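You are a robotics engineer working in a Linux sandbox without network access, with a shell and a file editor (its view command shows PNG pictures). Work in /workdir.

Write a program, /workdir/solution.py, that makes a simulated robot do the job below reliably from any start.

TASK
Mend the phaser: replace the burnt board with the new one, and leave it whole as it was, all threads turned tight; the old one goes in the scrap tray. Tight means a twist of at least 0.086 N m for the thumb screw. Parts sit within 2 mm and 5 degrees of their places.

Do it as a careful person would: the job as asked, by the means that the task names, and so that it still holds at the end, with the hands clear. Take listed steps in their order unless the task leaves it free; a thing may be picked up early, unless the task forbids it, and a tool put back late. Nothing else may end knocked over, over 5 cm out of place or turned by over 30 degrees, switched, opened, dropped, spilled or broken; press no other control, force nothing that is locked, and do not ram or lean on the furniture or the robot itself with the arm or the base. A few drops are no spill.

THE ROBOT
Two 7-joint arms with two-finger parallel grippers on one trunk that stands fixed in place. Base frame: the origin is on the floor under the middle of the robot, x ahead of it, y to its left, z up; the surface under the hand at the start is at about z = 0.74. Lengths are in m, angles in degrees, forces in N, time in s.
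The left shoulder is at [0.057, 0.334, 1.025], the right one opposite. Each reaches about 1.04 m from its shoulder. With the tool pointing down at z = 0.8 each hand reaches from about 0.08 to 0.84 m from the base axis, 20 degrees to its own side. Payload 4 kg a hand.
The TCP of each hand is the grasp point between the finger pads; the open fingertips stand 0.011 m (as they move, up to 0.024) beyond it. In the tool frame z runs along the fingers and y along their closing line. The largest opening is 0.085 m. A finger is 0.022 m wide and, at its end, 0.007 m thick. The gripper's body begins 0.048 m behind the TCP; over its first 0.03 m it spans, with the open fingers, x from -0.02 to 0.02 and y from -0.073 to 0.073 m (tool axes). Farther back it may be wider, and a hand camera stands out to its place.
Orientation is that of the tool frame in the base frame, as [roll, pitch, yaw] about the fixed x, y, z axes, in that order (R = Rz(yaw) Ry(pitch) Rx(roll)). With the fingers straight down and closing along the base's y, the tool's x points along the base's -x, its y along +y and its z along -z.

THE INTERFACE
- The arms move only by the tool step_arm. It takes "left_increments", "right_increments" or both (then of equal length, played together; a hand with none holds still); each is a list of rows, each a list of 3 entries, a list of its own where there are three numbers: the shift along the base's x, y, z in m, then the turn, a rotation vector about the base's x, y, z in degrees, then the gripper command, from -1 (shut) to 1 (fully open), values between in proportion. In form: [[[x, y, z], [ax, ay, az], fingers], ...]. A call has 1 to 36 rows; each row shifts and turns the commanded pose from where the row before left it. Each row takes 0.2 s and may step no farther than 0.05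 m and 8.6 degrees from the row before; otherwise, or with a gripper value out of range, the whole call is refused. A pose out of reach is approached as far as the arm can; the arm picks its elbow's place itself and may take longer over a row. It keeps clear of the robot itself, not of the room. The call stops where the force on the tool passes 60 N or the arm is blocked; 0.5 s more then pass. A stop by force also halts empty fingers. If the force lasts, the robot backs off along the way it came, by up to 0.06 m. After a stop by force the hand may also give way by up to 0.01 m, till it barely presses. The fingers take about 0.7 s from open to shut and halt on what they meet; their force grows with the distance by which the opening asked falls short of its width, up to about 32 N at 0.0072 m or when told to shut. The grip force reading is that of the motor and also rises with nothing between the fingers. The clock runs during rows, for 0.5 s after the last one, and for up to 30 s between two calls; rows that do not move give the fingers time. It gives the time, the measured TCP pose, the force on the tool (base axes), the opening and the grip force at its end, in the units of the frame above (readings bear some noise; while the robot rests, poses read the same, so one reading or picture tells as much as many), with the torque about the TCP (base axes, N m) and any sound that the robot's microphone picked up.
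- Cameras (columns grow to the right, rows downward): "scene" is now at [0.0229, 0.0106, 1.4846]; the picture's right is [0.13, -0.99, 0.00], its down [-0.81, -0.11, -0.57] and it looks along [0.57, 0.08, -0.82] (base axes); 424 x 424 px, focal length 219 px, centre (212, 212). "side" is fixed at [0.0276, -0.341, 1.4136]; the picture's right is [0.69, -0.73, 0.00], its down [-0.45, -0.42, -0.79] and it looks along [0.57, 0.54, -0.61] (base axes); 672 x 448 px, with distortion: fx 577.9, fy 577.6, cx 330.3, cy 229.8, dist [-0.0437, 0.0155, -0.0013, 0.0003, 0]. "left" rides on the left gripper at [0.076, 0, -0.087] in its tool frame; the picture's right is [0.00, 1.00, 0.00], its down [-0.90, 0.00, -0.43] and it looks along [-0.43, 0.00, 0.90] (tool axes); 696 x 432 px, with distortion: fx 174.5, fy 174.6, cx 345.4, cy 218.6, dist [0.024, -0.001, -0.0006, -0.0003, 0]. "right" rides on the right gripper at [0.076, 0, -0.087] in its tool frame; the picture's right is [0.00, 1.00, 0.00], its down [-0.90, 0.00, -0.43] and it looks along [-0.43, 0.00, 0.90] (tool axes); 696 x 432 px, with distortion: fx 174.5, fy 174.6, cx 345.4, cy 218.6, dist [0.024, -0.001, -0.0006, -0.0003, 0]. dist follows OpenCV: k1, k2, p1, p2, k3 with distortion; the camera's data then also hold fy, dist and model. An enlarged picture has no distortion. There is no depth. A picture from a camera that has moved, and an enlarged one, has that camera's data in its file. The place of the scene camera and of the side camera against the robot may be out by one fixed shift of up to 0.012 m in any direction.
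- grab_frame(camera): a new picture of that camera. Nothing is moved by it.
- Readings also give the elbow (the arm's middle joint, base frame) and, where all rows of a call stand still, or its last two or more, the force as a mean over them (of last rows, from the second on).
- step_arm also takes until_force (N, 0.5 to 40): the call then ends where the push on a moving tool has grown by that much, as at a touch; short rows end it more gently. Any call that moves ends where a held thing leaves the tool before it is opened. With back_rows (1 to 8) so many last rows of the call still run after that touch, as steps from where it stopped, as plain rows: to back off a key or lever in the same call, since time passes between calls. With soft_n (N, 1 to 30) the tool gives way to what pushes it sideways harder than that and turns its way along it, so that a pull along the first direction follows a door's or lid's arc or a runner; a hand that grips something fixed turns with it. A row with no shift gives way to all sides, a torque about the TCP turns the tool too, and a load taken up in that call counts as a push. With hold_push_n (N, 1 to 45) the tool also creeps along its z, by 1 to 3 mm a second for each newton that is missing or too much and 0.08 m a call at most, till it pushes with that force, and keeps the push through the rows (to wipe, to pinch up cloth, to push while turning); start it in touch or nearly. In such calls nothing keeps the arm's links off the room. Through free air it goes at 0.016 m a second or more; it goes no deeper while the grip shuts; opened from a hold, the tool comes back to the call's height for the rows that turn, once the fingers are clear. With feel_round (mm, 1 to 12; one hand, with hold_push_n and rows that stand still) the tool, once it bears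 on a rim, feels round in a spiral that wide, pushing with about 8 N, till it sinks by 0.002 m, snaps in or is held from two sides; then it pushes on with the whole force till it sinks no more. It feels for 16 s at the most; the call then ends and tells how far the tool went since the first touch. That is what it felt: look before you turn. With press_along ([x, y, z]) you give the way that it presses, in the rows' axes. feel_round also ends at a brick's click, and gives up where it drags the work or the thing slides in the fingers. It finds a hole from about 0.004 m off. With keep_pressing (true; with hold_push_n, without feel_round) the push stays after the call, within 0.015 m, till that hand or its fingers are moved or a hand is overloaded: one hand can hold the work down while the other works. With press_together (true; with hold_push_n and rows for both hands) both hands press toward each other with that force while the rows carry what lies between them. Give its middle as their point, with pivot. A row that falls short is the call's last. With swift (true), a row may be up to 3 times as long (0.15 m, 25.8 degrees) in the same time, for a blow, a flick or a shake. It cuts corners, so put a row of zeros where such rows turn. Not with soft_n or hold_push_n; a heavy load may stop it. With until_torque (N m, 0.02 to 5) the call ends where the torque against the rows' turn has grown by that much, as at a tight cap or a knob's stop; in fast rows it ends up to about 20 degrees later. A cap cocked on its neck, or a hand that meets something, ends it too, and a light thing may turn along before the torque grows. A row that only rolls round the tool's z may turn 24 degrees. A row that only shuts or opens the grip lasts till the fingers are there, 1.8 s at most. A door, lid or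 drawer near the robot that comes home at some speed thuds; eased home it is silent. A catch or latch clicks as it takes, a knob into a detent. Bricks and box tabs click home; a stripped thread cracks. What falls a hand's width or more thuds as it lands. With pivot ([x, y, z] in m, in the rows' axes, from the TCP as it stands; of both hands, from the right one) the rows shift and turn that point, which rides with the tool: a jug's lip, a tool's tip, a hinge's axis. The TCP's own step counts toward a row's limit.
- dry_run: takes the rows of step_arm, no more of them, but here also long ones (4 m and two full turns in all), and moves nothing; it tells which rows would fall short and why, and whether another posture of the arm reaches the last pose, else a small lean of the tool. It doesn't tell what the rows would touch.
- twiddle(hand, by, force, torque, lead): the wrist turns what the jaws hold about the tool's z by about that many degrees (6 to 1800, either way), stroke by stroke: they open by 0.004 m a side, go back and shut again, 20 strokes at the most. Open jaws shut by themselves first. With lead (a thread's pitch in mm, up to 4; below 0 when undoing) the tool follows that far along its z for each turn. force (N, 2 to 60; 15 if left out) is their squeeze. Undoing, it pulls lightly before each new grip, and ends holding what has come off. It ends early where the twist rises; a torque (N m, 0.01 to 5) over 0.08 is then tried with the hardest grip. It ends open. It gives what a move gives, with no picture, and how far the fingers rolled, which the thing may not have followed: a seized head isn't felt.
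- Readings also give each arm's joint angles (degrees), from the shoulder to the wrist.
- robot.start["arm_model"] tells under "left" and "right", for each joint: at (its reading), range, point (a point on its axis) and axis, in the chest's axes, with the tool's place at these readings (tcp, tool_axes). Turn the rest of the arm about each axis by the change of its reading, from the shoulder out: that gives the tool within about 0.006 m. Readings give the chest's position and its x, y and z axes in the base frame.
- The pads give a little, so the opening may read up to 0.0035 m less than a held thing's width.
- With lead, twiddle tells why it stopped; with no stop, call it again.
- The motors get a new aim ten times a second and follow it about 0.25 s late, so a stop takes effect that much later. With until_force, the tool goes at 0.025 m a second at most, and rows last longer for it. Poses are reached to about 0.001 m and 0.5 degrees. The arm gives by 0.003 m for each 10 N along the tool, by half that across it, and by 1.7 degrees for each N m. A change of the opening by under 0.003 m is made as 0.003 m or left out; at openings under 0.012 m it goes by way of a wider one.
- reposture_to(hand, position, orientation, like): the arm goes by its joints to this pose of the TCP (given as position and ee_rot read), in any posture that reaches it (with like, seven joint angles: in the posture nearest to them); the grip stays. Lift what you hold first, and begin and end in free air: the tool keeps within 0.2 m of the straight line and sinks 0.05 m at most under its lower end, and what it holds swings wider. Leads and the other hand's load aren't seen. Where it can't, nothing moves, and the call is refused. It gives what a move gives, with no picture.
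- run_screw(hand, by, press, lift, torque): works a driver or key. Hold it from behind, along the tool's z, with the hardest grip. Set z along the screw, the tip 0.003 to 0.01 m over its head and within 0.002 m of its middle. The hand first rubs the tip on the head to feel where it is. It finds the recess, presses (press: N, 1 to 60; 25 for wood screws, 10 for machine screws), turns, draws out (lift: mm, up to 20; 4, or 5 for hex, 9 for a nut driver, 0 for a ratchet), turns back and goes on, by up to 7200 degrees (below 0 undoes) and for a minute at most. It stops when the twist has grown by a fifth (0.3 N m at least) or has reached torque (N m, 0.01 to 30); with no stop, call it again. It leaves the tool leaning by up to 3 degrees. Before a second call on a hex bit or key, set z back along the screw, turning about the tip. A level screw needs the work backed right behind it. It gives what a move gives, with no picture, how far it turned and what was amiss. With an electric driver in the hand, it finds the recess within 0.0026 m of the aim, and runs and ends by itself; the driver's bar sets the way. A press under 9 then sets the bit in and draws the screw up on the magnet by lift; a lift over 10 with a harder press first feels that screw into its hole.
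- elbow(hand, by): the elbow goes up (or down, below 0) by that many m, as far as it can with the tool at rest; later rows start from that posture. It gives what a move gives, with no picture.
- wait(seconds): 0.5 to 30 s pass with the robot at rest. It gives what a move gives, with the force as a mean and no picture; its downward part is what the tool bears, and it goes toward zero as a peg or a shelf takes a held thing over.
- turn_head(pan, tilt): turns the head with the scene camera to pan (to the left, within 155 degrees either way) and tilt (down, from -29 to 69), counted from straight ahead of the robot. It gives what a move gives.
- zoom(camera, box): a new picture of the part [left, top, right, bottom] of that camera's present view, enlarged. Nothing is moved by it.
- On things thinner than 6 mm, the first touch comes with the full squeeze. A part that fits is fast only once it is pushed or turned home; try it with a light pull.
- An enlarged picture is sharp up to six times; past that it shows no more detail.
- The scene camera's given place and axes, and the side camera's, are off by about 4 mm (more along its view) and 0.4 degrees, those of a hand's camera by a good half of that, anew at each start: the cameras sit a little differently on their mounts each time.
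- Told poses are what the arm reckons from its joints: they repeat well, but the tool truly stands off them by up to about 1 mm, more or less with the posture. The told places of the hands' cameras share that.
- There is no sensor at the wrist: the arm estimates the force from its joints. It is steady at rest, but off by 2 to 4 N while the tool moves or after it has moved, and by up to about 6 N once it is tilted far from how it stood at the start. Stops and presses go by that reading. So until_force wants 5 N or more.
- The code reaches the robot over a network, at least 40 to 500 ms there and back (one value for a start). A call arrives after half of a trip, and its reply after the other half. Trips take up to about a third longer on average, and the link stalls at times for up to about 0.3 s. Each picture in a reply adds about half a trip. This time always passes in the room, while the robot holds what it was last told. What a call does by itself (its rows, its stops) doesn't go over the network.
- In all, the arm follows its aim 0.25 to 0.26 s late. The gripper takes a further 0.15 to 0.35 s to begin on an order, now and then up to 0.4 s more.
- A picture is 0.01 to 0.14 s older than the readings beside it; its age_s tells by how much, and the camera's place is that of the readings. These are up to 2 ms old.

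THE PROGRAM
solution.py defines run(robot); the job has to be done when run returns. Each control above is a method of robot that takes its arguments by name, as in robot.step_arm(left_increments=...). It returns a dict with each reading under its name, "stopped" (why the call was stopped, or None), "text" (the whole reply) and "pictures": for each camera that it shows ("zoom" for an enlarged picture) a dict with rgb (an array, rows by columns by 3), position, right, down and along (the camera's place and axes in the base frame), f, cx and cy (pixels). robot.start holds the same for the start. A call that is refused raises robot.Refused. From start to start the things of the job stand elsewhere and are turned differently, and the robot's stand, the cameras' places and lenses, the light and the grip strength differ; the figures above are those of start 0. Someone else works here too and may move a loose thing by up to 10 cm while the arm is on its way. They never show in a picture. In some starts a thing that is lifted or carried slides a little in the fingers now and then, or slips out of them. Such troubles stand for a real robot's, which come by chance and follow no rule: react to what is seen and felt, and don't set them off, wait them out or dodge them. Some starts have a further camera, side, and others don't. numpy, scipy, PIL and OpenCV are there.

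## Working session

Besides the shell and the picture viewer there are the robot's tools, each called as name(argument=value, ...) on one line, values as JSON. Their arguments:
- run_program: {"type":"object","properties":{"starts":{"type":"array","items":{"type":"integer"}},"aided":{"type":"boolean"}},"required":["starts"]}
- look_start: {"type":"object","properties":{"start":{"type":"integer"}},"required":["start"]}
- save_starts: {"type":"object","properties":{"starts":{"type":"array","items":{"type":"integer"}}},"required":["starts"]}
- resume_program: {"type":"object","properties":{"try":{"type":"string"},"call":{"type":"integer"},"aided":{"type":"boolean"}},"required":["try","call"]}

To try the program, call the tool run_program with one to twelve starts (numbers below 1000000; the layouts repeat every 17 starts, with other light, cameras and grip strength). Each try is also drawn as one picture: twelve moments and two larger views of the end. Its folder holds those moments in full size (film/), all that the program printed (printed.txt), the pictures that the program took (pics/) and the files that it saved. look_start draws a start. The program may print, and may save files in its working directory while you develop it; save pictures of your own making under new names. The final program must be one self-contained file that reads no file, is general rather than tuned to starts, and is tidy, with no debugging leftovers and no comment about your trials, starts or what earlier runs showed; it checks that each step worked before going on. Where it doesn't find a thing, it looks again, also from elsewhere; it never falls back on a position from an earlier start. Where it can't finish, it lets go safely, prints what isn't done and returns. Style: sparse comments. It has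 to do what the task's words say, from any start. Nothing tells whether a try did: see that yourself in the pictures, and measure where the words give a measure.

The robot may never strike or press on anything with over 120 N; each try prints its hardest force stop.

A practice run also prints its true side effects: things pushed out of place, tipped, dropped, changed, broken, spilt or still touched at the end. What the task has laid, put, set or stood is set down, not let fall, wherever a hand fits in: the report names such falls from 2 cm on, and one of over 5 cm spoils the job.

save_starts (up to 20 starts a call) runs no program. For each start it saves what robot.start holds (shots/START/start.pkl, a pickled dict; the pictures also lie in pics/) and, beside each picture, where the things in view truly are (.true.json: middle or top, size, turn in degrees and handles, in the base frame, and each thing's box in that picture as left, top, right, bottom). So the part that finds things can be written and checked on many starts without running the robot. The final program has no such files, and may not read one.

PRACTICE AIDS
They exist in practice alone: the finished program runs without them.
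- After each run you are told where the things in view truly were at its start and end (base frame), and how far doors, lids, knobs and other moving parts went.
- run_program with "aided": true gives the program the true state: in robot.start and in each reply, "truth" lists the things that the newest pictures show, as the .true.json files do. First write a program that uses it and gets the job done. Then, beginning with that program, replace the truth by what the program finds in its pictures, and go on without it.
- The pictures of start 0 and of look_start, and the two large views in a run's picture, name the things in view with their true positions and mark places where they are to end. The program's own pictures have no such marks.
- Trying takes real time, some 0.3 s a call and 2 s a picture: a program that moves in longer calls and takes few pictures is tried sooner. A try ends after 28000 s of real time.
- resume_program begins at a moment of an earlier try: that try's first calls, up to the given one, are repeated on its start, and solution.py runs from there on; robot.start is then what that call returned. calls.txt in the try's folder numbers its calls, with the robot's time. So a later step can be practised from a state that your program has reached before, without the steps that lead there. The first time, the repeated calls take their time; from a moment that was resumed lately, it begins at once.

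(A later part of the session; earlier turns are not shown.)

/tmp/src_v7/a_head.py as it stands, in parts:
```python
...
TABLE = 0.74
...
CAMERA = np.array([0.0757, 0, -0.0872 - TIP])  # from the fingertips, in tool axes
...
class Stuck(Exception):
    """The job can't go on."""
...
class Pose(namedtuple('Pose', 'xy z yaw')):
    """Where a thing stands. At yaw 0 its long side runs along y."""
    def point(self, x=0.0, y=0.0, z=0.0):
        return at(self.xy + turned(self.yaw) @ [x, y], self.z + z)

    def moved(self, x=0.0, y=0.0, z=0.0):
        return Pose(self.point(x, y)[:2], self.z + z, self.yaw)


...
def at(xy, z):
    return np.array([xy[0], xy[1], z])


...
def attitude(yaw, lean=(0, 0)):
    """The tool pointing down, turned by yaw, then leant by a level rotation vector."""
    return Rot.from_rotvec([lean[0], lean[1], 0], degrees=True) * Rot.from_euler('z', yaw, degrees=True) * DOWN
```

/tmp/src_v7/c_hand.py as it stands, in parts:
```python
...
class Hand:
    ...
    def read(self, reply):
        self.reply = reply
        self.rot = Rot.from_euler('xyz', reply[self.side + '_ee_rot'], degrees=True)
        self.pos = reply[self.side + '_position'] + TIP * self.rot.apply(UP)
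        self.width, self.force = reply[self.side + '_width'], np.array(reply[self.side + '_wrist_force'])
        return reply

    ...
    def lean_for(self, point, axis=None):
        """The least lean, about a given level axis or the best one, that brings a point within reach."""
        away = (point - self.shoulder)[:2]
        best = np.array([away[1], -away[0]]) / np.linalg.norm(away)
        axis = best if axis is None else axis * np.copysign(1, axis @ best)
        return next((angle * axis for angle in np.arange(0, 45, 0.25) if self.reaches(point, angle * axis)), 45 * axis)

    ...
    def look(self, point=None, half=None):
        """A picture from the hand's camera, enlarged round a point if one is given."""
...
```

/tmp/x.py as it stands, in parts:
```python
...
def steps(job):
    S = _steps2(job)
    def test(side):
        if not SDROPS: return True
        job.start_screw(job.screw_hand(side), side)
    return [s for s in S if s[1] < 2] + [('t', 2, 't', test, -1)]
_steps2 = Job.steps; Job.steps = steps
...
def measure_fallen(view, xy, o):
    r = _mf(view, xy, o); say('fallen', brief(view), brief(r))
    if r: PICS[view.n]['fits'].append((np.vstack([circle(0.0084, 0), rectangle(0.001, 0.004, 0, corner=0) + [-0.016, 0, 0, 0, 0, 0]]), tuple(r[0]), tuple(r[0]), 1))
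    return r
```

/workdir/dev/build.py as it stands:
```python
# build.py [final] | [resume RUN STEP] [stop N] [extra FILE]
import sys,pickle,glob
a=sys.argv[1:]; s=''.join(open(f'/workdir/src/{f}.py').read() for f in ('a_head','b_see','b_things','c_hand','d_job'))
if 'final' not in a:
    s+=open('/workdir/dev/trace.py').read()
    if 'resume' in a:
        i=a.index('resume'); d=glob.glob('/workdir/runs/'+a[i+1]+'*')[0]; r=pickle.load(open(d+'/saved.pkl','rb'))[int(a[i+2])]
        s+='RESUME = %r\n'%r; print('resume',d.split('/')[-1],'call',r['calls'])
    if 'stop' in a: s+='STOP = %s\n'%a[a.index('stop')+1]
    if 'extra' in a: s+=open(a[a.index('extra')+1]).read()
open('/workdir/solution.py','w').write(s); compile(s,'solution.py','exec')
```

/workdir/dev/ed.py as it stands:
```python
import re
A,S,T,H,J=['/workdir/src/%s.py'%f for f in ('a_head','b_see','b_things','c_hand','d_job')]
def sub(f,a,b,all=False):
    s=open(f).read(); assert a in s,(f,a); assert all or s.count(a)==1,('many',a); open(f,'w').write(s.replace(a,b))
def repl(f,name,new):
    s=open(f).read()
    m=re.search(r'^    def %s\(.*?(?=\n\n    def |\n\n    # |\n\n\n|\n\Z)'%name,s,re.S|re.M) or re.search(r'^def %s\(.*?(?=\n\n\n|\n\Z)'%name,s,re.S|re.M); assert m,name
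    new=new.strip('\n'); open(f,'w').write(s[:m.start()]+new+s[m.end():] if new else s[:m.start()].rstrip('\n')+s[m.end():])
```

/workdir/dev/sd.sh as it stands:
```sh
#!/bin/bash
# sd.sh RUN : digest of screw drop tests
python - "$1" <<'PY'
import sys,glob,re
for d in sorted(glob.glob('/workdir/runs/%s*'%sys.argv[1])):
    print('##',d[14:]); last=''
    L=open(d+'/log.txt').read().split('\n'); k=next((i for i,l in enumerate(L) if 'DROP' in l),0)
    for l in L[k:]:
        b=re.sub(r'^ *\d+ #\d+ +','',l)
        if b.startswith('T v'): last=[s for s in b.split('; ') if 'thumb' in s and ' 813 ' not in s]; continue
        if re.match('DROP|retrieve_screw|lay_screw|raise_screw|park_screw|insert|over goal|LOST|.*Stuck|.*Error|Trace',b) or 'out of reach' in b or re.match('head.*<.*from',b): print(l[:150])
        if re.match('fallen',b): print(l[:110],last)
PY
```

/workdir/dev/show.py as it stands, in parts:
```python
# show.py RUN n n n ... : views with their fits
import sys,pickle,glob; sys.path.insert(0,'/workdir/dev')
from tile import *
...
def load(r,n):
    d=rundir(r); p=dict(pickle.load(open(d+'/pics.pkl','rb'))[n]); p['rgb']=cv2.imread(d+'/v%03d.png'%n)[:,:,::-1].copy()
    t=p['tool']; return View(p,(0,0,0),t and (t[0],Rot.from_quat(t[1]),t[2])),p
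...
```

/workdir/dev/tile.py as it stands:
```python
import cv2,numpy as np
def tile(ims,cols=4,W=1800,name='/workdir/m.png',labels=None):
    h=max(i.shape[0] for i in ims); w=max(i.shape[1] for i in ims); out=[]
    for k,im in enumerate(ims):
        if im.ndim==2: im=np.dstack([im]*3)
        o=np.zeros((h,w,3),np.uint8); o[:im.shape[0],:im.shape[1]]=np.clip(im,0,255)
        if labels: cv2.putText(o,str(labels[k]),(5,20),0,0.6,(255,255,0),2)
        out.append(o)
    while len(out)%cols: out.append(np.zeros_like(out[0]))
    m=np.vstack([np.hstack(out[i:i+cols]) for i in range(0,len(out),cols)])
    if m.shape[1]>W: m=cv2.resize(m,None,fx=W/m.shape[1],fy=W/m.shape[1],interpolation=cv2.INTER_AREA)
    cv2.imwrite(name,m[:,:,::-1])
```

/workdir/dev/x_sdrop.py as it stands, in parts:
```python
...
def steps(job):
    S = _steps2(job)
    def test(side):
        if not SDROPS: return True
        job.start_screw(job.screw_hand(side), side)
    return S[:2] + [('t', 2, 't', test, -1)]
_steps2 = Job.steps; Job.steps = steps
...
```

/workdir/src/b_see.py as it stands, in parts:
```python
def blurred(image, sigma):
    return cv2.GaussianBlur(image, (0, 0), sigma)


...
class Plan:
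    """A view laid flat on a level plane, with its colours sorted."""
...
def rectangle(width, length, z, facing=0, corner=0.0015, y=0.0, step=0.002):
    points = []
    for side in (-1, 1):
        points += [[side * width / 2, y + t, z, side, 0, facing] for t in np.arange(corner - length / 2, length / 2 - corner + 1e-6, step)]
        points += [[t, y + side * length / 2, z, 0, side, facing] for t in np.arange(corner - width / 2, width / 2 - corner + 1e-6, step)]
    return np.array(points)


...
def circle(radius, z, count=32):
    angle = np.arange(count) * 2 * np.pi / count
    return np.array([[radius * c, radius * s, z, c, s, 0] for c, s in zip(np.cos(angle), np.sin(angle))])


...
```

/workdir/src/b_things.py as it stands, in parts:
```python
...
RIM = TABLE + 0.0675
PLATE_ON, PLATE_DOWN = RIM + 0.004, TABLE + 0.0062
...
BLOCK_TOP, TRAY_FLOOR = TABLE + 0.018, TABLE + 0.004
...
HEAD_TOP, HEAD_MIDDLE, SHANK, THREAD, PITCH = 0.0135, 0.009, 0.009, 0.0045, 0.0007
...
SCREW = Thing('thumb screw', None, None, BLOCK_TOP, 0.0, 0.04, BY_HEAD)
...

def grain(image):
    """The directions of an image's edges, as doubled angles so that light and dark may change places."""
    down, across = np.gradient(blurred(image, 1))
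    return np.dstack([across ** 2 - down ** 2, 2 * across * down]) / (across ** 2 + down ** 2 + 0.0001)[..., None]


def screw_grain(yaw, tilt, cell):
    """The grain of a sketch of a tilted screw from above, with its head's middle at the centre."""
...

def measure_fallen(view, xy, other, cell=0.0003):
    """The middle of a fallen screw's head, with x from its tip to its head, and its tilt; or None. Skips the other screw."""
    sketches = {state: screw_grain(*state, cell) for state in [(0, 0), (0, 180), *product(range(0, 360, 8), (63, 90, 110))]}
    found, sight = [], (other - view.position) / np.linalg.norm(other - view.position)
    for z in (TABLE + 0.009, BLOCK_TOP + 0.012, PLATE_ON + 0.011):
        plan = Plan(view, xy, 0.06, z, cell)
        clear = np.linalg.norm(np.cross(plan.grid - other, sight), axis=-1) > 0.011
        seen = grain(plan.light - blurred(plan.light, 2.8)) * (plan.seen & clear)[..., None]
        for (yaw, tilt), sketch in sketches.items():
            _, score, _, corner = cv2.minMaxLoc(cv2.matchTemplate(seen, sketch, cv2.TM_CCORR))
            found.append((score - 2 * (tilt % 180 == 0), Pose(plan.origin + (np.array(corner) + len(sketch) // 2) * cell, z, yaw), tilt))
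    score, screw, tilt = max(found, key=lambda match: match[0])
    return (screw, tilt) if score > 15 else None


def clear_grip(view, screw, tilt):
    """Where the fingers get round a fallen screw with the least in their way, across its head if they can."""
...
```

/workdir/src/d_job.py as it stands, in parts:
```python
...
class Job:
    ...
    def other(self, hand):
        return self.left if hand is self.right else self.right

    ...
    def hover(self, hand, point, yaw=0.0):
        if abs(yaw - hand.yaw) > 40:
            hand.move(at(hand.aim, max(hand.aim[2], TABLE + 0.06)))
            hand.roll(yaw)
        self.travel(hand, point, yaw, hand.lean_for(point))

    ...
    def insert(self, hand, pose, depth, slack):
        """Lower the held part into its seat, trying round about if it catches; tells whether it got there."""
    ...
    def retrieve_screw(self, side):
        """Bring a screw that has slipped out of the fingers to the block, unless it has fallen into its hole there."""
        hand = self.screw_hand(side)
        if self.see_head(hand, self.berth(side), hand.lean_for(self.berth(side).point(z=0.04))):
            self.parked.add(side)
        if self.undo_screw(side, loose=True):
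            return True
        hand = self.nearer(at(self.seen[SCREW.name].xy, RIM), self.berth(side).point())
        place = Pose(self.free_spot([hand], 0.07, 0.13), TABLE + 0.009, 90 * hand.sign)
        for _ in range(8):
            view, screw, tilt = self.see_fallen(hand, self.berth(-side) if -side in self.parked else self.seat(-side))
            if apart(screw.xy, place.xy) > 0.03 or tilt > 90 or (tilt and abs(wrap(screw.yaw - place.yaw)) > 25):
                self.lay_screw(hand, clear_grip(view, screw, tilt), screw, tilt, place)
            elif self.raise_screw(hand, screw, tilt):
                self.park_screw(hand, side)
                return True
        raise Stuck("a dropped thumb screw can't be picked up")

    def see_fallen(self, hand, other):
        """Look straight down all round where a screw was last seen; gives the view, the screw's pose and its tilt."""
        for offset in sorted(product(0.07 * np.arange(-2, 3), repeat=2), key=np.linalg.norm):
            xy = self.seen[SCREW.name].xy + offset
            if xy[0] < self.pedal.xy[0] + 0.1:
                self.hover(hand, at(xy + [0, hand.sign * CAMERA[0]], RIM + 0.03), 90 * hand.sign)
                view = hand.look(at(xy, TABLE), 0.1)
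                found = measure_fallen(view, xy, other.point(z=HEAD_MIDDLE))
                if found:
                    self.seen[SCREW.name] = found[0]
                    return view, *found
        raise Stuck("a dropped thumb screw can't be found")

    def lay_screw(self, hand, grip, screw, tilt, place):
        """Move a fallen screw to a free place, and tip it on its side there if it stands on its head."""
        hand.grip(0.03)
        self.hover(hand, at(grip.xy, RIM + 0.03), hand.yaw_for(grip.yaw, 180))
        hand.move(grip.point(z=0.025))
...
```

View /workdir/m.png

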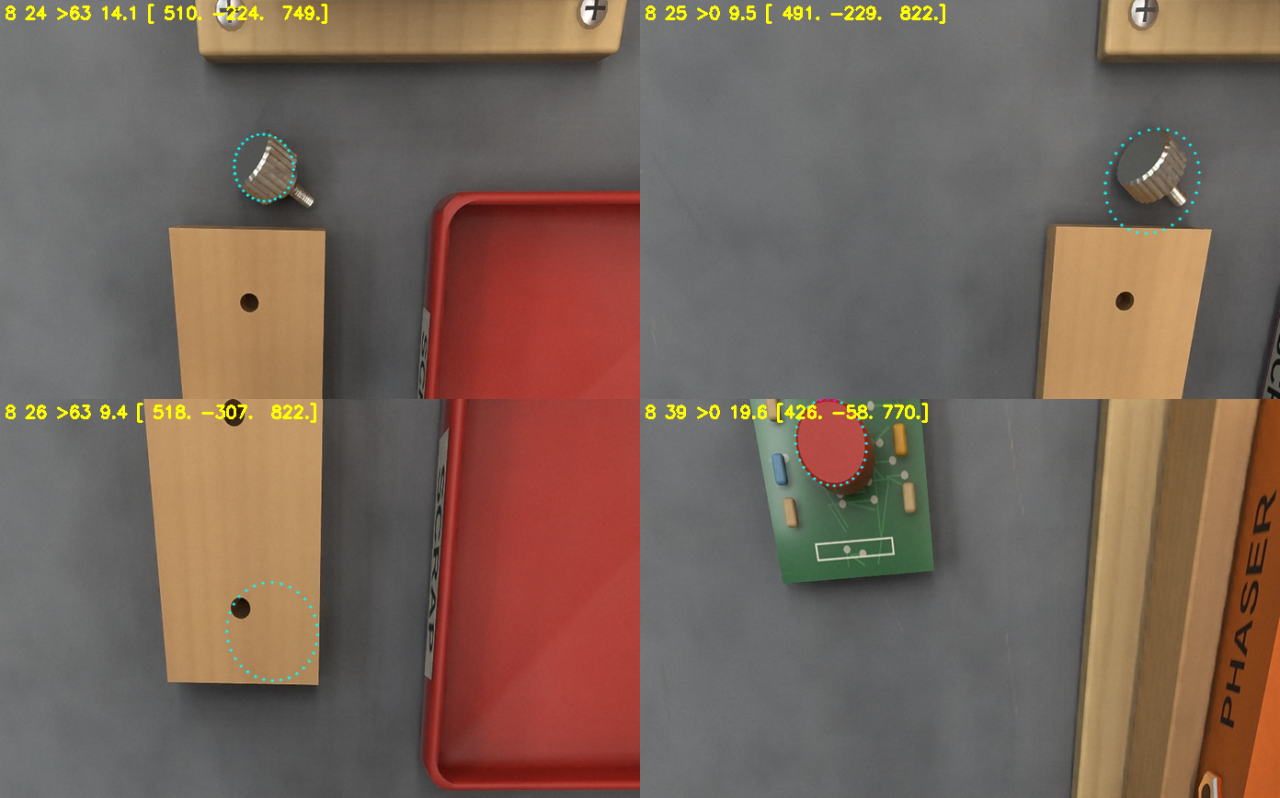

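```bash
cd /workdir && cat > /tmp/e6.py <<'EOF'
import sys; sys.path.insert(0,'/workdir/dev')
from ed import *
repl(T,'measure_fallen','''
def measure_fallen(view, xy, other, cell=0.0003):
    """The best match for a fallen screw, but for the other one: its score, its head's middle (x toward the top) and its tilt."""
    sketches = {state: screw_grain(*state, cell) for state in [(0, 0), (0, 180), *product(range(0, 360, 8), (63, 90, 110))]}
    found, sight = [], (other - view.position) / np.linalg.norm(other - view.position)
    for z in (TABLE + 0.009, BLOCK_TOP + 0.012, PLATE_ON + 0.011):
        plan = Plan(view, xy, 0.06, z, cell)
        usable = plan.seen & (np.linalg.norm(np.cross(plan.grid - other, sight), axis=-1) > 0.011)
        seen = grain(plan.light - blurred(plan.light, 2.8)) * usable[..., None]
        for (yaw, tilt), sketch in sketches.items():
            inner = (slice(len(sketch) // 2, -(len(sketch) // 2)),) * 2
            scores = cv2.matchTemplate(seen, sketch, cv2.TM_CCORR) * (blurred(plan.warm, 8)[inner] < WARM)
            best = np.unravel_index(scores.argmax(), scores.shape)
            found.append((scores[best] * (1 if tilt % 180 else 0.75), Pose(plan.grid[inner][best][:2], z, yaw), tilt))
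    return max(found, key=lambda match: match[0])
''')
EOF
python /tmp/e6.py; cat > /tmp/s8.py <<'EOF'
import sys,time,re; sys.path.insert(0,'/workdir/dev')
from show import *
D=pickle.load(open('/workdir/dev/fallen.pkl','rb')); WARM=9
L=[(r,n+1,c[:2]) for r,ref,n,c,t in D if (r[9:],n) not in [('64',k) for k in (19,21,27,29,31,33)]+[('8',k) for k in (21,23,25,27,29,31)]]+[('078_start8',n,None) for n in (10,11,24,39,40)]+[('077_start8',n,None) for n in (18,19)]
for r,n,xy in L:
    v,p=load(r,n); s,pose,tilt=measure_fallen(v,v.position[:2],np.array([0,0,0.8])); P=Plan(v,pose.xy,0.01,pose.z,0.0003)
    print(r[9:],n,tilt,'%.1f w%.2f'%(s,blurred(P.warm,8)[33,33]),end='; ')
print()
for d in sorted(glob.glob('/workdir/runs/07[23]*')):
    r=d.split('/')[-1]; m=re.findall(r'spot v(\d+) burnt board .*-> <([^>]*) y',open(d+'/log.txt').read())
    if m:
        v,p=load(r,int(m[-1][0])); c=np.array(m[-1][1].split(),float)/1000; P=Plan(v,c[:2],0.01,c[2]+0.0155,0.0003); print('%.2f'%blurred(P.warm,8)[33,33],end=' ')
EOF
python /tmp/s8.py
```

```text
Traceback (most recent call last):
  File "/tmp/s8.py", line 6, in <module>
    v,p=load(r,n); s,pose,tilt=measure_fallen(v,v.position[:2],np.array([0,0,0.8])); P=Plan(v,pose.xy,0.01,pose.z,0.0003)
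                               ~~~~~~~~~~~~~~^^^^^^^^^^^^^^^^^^^^^^^^^^^^^^^^^^^^^^
  File "<string>", line 214, in measure_fallen
NameError: name 'WARM' is not defined
```

```bash
cd /workdir && sed -i 's/; WARM=9/; import show; show.WARM=9/' /tmp/s8.py && python /tmp/s8.py
```

```text
12 16 63 20.3 w0.06; 12 18 90 20.0 w0.06; 12 20 90 21.9 w0.08; 12 22 90 22.0 w0.08; 12 24 90 14.6 w0.08; 12 26 90 17.6 w0.06; 12 28 180 13.0 w0.08; 12 30 0 15.4 w0.06; 12 32 90 18.3 w0.10; 12 34 90 18.6 w0.10; 64 16 90 19.3 w0.06; 64 18 90 17.4 w0.06; 64 24 90 17.1 w0.06; 64 26 90 17.0 w0.07; 8 16 180 15.1 w0.03; 8 18 0 15.5 w0.06; 8 20 110 15.3 w0.07; 8 34 110 16.0 w0.06; 8 10 0 17.1 w0.02; 8 11 0 18.5 w0.03; 8 24 63 14.1 w0.07; 8 39 0 16.2 w0.79; 8 40 0 17.4 w0.81; 8 18 90 16.4 w0.05; 8 19 90 16.8 w0.06; 
0.32 0.33 0.30 0.21 0.30 0.24 0.31 0.28 0.30 0.31 0.28 0.32 0.32 0.31 0.28 0.32 0.30 0.32 0.32 0.30 0.30 0.30 
```

```bash
cd /workdir && cat > /tmp/e7.py <<'EOF'
import sys; sys.path.insert(0,'/workdir/dev')
from ed import *
repl(T,'measure_fallen','''
def measure_fallen(view, xy, other, cell=0.0003):
    """The best match for a fallen screw, but for the other one: its score, its head's middle (x toward the top) and its tilt."""
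    sketches = {state: screw_grain(*state, cell) for state in [(0, 0), (0, 180), *product(range(0, 360, 8), (63, 90, 110))]}
    found, sight = [], (other - view.position) / np.linalg.norm(other - view.position)
    inner = np.s_[SKETCH:-SKETCH, SKETCH:-SKETCH]
    for z in (TABLE + 0.009, BLOCK_TOP + 0.012, PLATE_ON + 0.011):
        plan = Plan(view, xy, 0.06, z, cell)
        usable = plan.seen & (np.linalg.norm(np.cross(plan.grid - other, sight), axis=-1) > 0.011)
        seen, metal = grain(plan.light - blurred(plan.light, 2.8)) * usable[..., None], blurred(plan.warm, 8) < 0.16
        for (yaw, tilt), sketch in sketches.items():
            scores = cv2.matchTemplate(seen, sketch, cv2.TM_CCORR) * metal[inner]
            best = np.unravel_index(scores.argmax(), scores.shape)
            found.append((scores[best], Pose(plan.grid[inner][best][:2], z, yaw), tilt))
    return max(found, key=lambda match: match[0])
'''.replace(', cell=0.0003','').replace(', cell)',', SKETCH_CELL)',0).replace('screw_grain(*state, cell)','screw_grain(*state)').replace('z, cell)','z, SKETCH_CELL)').replace('SKETCH:-SKETCH, SKETCH:-SKETCH','SKETCH_HALF:-SKETCH_HALF, SKETCH_HALF:-SKETCH_HALF'))
repl(T,'screw_grain','''
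def screw_grain(yaw, tilt):
    """The grain of a sketch of a tilted screw from above. Round sketches count less, as much else is round."""
    sketch, rot = np.zeros((2 * SKETCH_HALF + 1,) * 2, np.float32), Rot.from_euler('yz', [tilt, yaw], degrees=True)
    shank, collar, knurl, top = (0.002, -SHANK, 0), (0.0045, 0, 0.004), (0.0084, 0.004, HEAD_TOP), (0.0074, HEAD_TOP)
    for shade, part in enumerate((shank, collar, knurl, top) if tilt < 90 else (knurl, collar, shank), 1):
        rings = np.array([rot.apply(circle(part[0], z - HEAD_MIDDLE, 24)[:, :3]) for z in part[1:]])
        pixels = np.round(rings[..., :2] / SKETCH_CELL + SKETCH_HALF).astype(np.int32)
        cv2.fillConvexPoly(sketch, cv2.convexHull(np.vstack(pixels)), 0.2 * shade)
        if part is knurl:
            cv2.polylines(sketch, pixels.transpose(1, 0, 2)[7:18].copy(), False, 0)
    sketch = grain(sketch) - blurred(grain(sketch), 12)
    return sketch / np.linalg.norm(sketch) * {0: 0.6, 180: 0.78}.get(tilt, 1)
''')
sub(T,"def grain(image):","SKETCH_CELL, SKETCH_HALF = 0.0003, 66\n\n\ndef grain(image):")
repl(J,'see_fallen','''
    def see_fallen(self, hand, other):
        """Look straight down all round where a screw was last seen; gives the view, the screw's pose and its tilt."""
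        for offset in sorted(product(0.06 * np.arange(-2, 3), repeat=2), key=np.linalg.norm):
            screw = self.seen[SCREW.name].moved(*offset)
            for least in (9, 12):
                above, yaw = at(np.minimum(screw.xy, self.pedal.xy + [0.1, 1]), RIM + 0.03), 90 * hand.sign
                self.hover(hand, above - at(attitude(yaw, hand.lean_for(above)).apply(CAMERA), 0), yaw)
                view = hand.look(at(above, TABLE), 0.1)
                score, screw, tilt = measure_fallen(view, above[:2], other.point(z=HEAD_MIDDLE))
                if score < least:
                    break
            else:
                self.seen[SCREW.name] = screw
                return view, screw, tilt
        raise Stuck("a dropped thumb screw can't be found")
''')
sub('/workdir/dev/x_sdrop.py',"if r: PICS[view.n]['fits'].append((np.vstack([circle(0.0084, 0), rectangle(0.001, 0.004, 0, corner=0) + [-0.016, 0, 0, 0, 0, 0]]), tuple(r[0]), tuple(r[0]), 1))","PICS[view.n]['fits'].append((np.vstack([circle(0.0084, 0), rectangle(0.001, 0.004, 0, corner=0) + [-0.016, 0, 0, 0, 0, 0]]), tuple(r[1]), tuple(r[1]), 1))")
sub('/workdir/dev/x_sdrop.py',"return S[:2] + ","return [s for s in S if s[1] < 2] + ")
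EOF
python /tmp/e7.py; (echo "SDROPS=[(0.5,0),(0.1,0.003),(0.8,0),(0.65,0.0)]"; cat dev/x_sdrop.py) > /tmp/x.py; python dev/build.py resume 076_start8 2 extra /tmp/x.py
```

```text
resume 076_start8 call 74
```

resume_program(try="076_start8", call=74, aided=true)

```text
start 8: the program ran to its end; ended at 684 s after 335 calls; force stops 0; side effects: none; picture: runs/079_start8/film.png
truly, at the start (base frame, m): back plate middle [0.55, -0.11, 0.813], turned -90.0 degrees; new board middle [0.425, -0.056, 0.752], turned 94.0 degrees; thumb screw middle [0.55, -0.057, 0.813], turned -90.0 degrees; thumb screw middle [0.55, -0.162, 0.813], turned -90.0 degrees; scrap top [0.612, -0.293, 0.744], turned -90.0 degrees; screw block middle [0.505, -0.28, 0.749], turned -90.0 degrees; pole piece middle [0.532, -0.396, 0.759], turned -90.0 degrees; pole piece middle [0.568, -0.396, 0.759], turned -90.0 degrees; pole piece middle [0.532, -0.428, 0.759], turned -90.0 degrees; phaser pedal middle [0.55, -0.11, 0.783], turned -90.0 degrees; pole piece middle [0.568, -0.428, 0.759], turned -90.0 degrees; scrap tray middle [0.612, -0.293, 0.751], turned -90.0 degrees; pole piece middle [0.532, -0.46, 0.759], turned -90.0 degrees; pole block middle [0.55, -0.444, 0.748], turned -90.0 degrees; pole piece middle [0.568, -0.46, 0.759], turned -90.0 degrees; pole piece middle [0.532, -0.492, 0.759], turned -90.0 degrees
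truly, at the end (base frame, m): back plate middle [0.55, -0.11, 0.813], turned -90.0 degrees; new board middle [0.425, -0.056, 0.752], turned 94.0 degrees; thumb screw middle [0.55, -0.058, 0.813], turned -90.0 degrees; thumb screw middle [0.574, -0.188, 0.763], turned -163.0 degrees; scrap top [0.612, -0.293, 0.744], turned -90.0 degrees; ukulele neck middle [0.41, 0.498, 0.767], turned -90.0 degrees; bush nut middle [0.495, 0.349, 0.752], turned -39.0 degrees; bush nut middle [0.495, 0.391, 0.752], turned -56.0 degrees; neck stand middle [0.41, 0.482, 0.748], turned -90.0 degrees; bush nut middle [0.495, 0.433, 0.752], turned -73.0 degrees; bone top nut middle [0.515, 0.301, 0.753], turned 0.0 degrees; pole piece middle [0.532, -0.396, 0.759], turned -90.0 degrees; bush washer middle [0.533, 0.349, 0.757], turned -90.0 degrees; bush washer middle [0.533, 0.391, 0.757], turned -90.0 degrees; screw block middle [0.505, -0.28, 0.749], turned -91.0 degrees; fittings board middle [0.515, 0.385, 0.748], turned -90.0 degrees
Stopped: a dropped thumb screw can't be picked up. Not done: t.
ran through at 684 s
```

```bash
cd /workdir && dev/sd.sh 079
```

```text
## 079_start8
  200 #91  DROP 0.5 0
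  204 #94  retrieve_screw  -1
  224 #116    fallen v10 (9.16016 <526.4 -194.6 770.0 y0.0> 180) ['thumb 527 -194 763 y-5 t180']
  229 #118    fallen v11 (13.179363 <526.7 -194.6 770.0 y0.0> 180) ['thumb 527 -194 763 y-5 t180']
  229 #118   lay_screw  R <525.5 -201.5 770.0 y80.0> <526.7 -194.6 770.0 y0.0> 180 <399.6 -187.7 749.0 y-90.0>
  260 #134    fallen v12 (12.468778 <399.0 -203.9 749.0 y88.0> 63) ['thumb 400 -210 746 y147 t63']
  265 #136    fallen v13 (15.092285 <399.0 -204.2 749.0 y88.0> 63) ['thumb 400 -210 746 y147 t63']
  265 #136   lay_screw  R <399.0 -204.2 749.0 y88.0> <399.0 -204.2 749.0 y88.0> 63 <399.6 -187.7 749.0 y-90.0>
  299 #153    fallen v14 (16.493149 <399.0 -188.3 749.0 y272.0> 63) ['thumb 400 -182 746 y-31 t63']
  304 #155    fallen v15 (16.255062 <399.3 -188.3 749.0 y272.0> 63) ['thumb 400 -182 746 y-31 t63']
  304 #155   raise_screw  R <399.3 -188.3 749.0 y272.0> 63
  323 #162   park_screw  R -1
  326 #165     head v17 <504.8 -301.1 802.5 y360.0> from <505.2 -301.6 802.5 y360.0>
  326 #165    insert  R <504.8 -302.8 758.0 y0.0> 0.009 0.0045
  335 #172     over goal thum 1.7
  346 #181   head v19 <503.2 -302.1 758.0 y0.0> from <504.5 -302.6 758.0 y0.0>
  350 #185   head v20 <503.1 -302.0 758.0 y0.0> from <503.2 -302.1 758.0 y0.0>
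  357 #191  DROP 0.1 0.003
  360 #194  retrieve_screw  -1
  380 #216    fallen v28 (15.191704 <512.2 -287.5 770.0 y0.0> 0) ['thumb 513 -287 769 y75 t0']
  384 #218    fallen v29 (14.874189 <512.2 -287.8 770.0 y0.0> 0) ['thumb 513 -287 769 y75 t0']
  384 #218   lay_screw  R <512.2 -287.8 770.0 y-90.0> <512.2 -287.8 770.0 y0.0> 0 <399.6 -187.7 749.0 y-90.0>
  412 #233    fallen v30 (14.089998 <399.3 -186.8 749.0 y0.0> 0) ['thumb 400 -187 752 y75 t0']
  417 #235    fallen v31 (15.207552 <399.6 -186.8 749.0 y0.0> 0) ['thumb 400 -187 752 y75 t0']
  417 #235   raise_screw  R <399.6 -186.8 749.0 y0.0> 0
  433 #244   park_screw  R -1
  435 #247     head v33 <504.1 -303.6 802.9 y0.0> from <503.8 -303.2 802.9 y0.0>
  435 #247    insert  R <503.7 -302.5 758.0 y0.0> 0.009 0.0045
  442 #251     over goal thum -0.7
  452 #260   head v35 <503.6 -302.4 758.0 y0.0> from <503.9 -302.4 758.0 y0.0>
  456 #264   head v36 <503.4 -302.5 758.0 y0.0> from <503.6 -302.4 758.0 y0.0>
  465 #271  DROP 0.8 0
  468 #274  retrieve_screw  -1
  488 #296    fallen v44 (11.969057 <572.7 -188.4 770.0 y0.0> 180) ['thumb 574 -188 763 y-73 t180']
  493 #298    fallen v45 (13.516962 <573.0 -188.4 770.0 y0.0> 180) ['thumb 574 -188 763 y-73 t180']
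  493 #298   lay_screw  R <577.5 -193.7 770.0 y-50.0> <573.0 -188.4 770.0 y0.0> 180 <399.6 -187.7 749.0 y-90.0>
  511 #309    fallen v46 (14.521498 <573.3 -188.4 770.0 y0.0> 180) ['thumb 574 -188 763 y-73 t180']
  516 #311    fallen v47 (15.032313 <573.3 -188.4 770.0 y0.0> 180) ['thumb 574 -188 763 y-73 t180']
  516 #311   lay_screw  R <577.8 -193.7 770.0 y-50.0> <573.3 -188.4 770.0 y0.0> 180 <399.6 -187.7 749.0 y-90.0>
  536 #324    fallen v48 (14.925121 <573.3 -188.7 770.0 y0.0> 180) ['thumb 574 -188 763 y-73 t180']
  541 #326    fallen v49 (14.541243 <573.0 -188.7 770.0 y0.0> 180) ['thumb 574 -188 763 y-73 t180']
  541 #326   lay_screw  R <577.5 -194.0 770.0 y-50.0> <573.0 -188.7 770.0 y0.0> 180 <399.6 -187.7 749.0 y-90.0>
  559 #337    fallen v50 (14.222369 <573.3 -188.7 770.0 y0.0> 180) ['thumb 574 -188 763 y-73 t180']
  564 #339    fallen v51 (14.645628 <573.3 -188.7 770.0 y0.0> 180) ['thumb 574 -188 763 y-73 t180']
  564 #339   lay_screw  R <577.8 -194.0 770.0 y-50.0> <573.3 -188.7 770.0 y0.0> 180 <399.6 -187.7 749.0 y-90.0>
  584 #352    fallen v52 (14.738203 <573.3 -188.7 770.0 y0.0> 180) ['thumb 574 -188 763 y-73 t180']
  589 #354    fallen v53 (15.5758705 <573.3 -188.7 770.0 y0.0> 180) ['thumb 574 -188 763 y-73 t180']
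  589 #354   lay_screw  R <577.8 -194.0 770.0 y-50.0> <573.3 -188.7 770.0 y0.0> 180 <399.6 -187.7 749.0 y-90.0>
  607 #365    fallen v54 (14.157549 <573.3 -188.7 770.0 y0.0> 180) ['thumb 574 -188 763 y-73 t180']
  612 #367    fallen v55 (14.511888 <573.3 -188.4 770.0 y0.0> 180) ['thumb 574 -188 763 y-73 t180']
  612 #367   lay_screw  R <577.8 -193.7 770.0 y-50.0> <573.3 -188.4 770.0 y0.0> 180 <399.6 -187.7 749.0 y-90.0>
  630 #378    fallen v56 (14.001345 <573.3 -188.7 770.0 y0.0> 180) ['thumb 574 -188 763 y-73 t180']
  635 #380    fallen v57 (14.22029 <573.0 -188.7 770.0 y0.0> 180) ['thumb 574 -188 763 y-73 t180']
  635 #380   lay_screw  R <577.5 -194.0 770.0 y-50.0> <573.0 -188.7 770.0 y0.0> 180 <399.6 -187.7 749.0 y-90.0>
  655 #393    fallen v58 (14.486929 <573.3 -188.4 770.0 y0.0> 180) ['thumb 574 -188 763 y-73 t180']
  659 #395    fallen v59 (15.016444 <573.3 -188.4 770.0 y0.0> 180) ['thumb 574 -188 763 y-73 t180']
  659 #395   lay_screw  R <577.8 -193.7 770.0 y-50.0> <573.3 -188.4 770.0 y0.0> 180 <399.6 -187.7 749.0 y-90.0>
  676 #404  <run_path>.Stuck: a dropped thumb screw can't be picked up
  676 #404  <run_path>.Stuck: a dropped thumb screw can't be picked up
```

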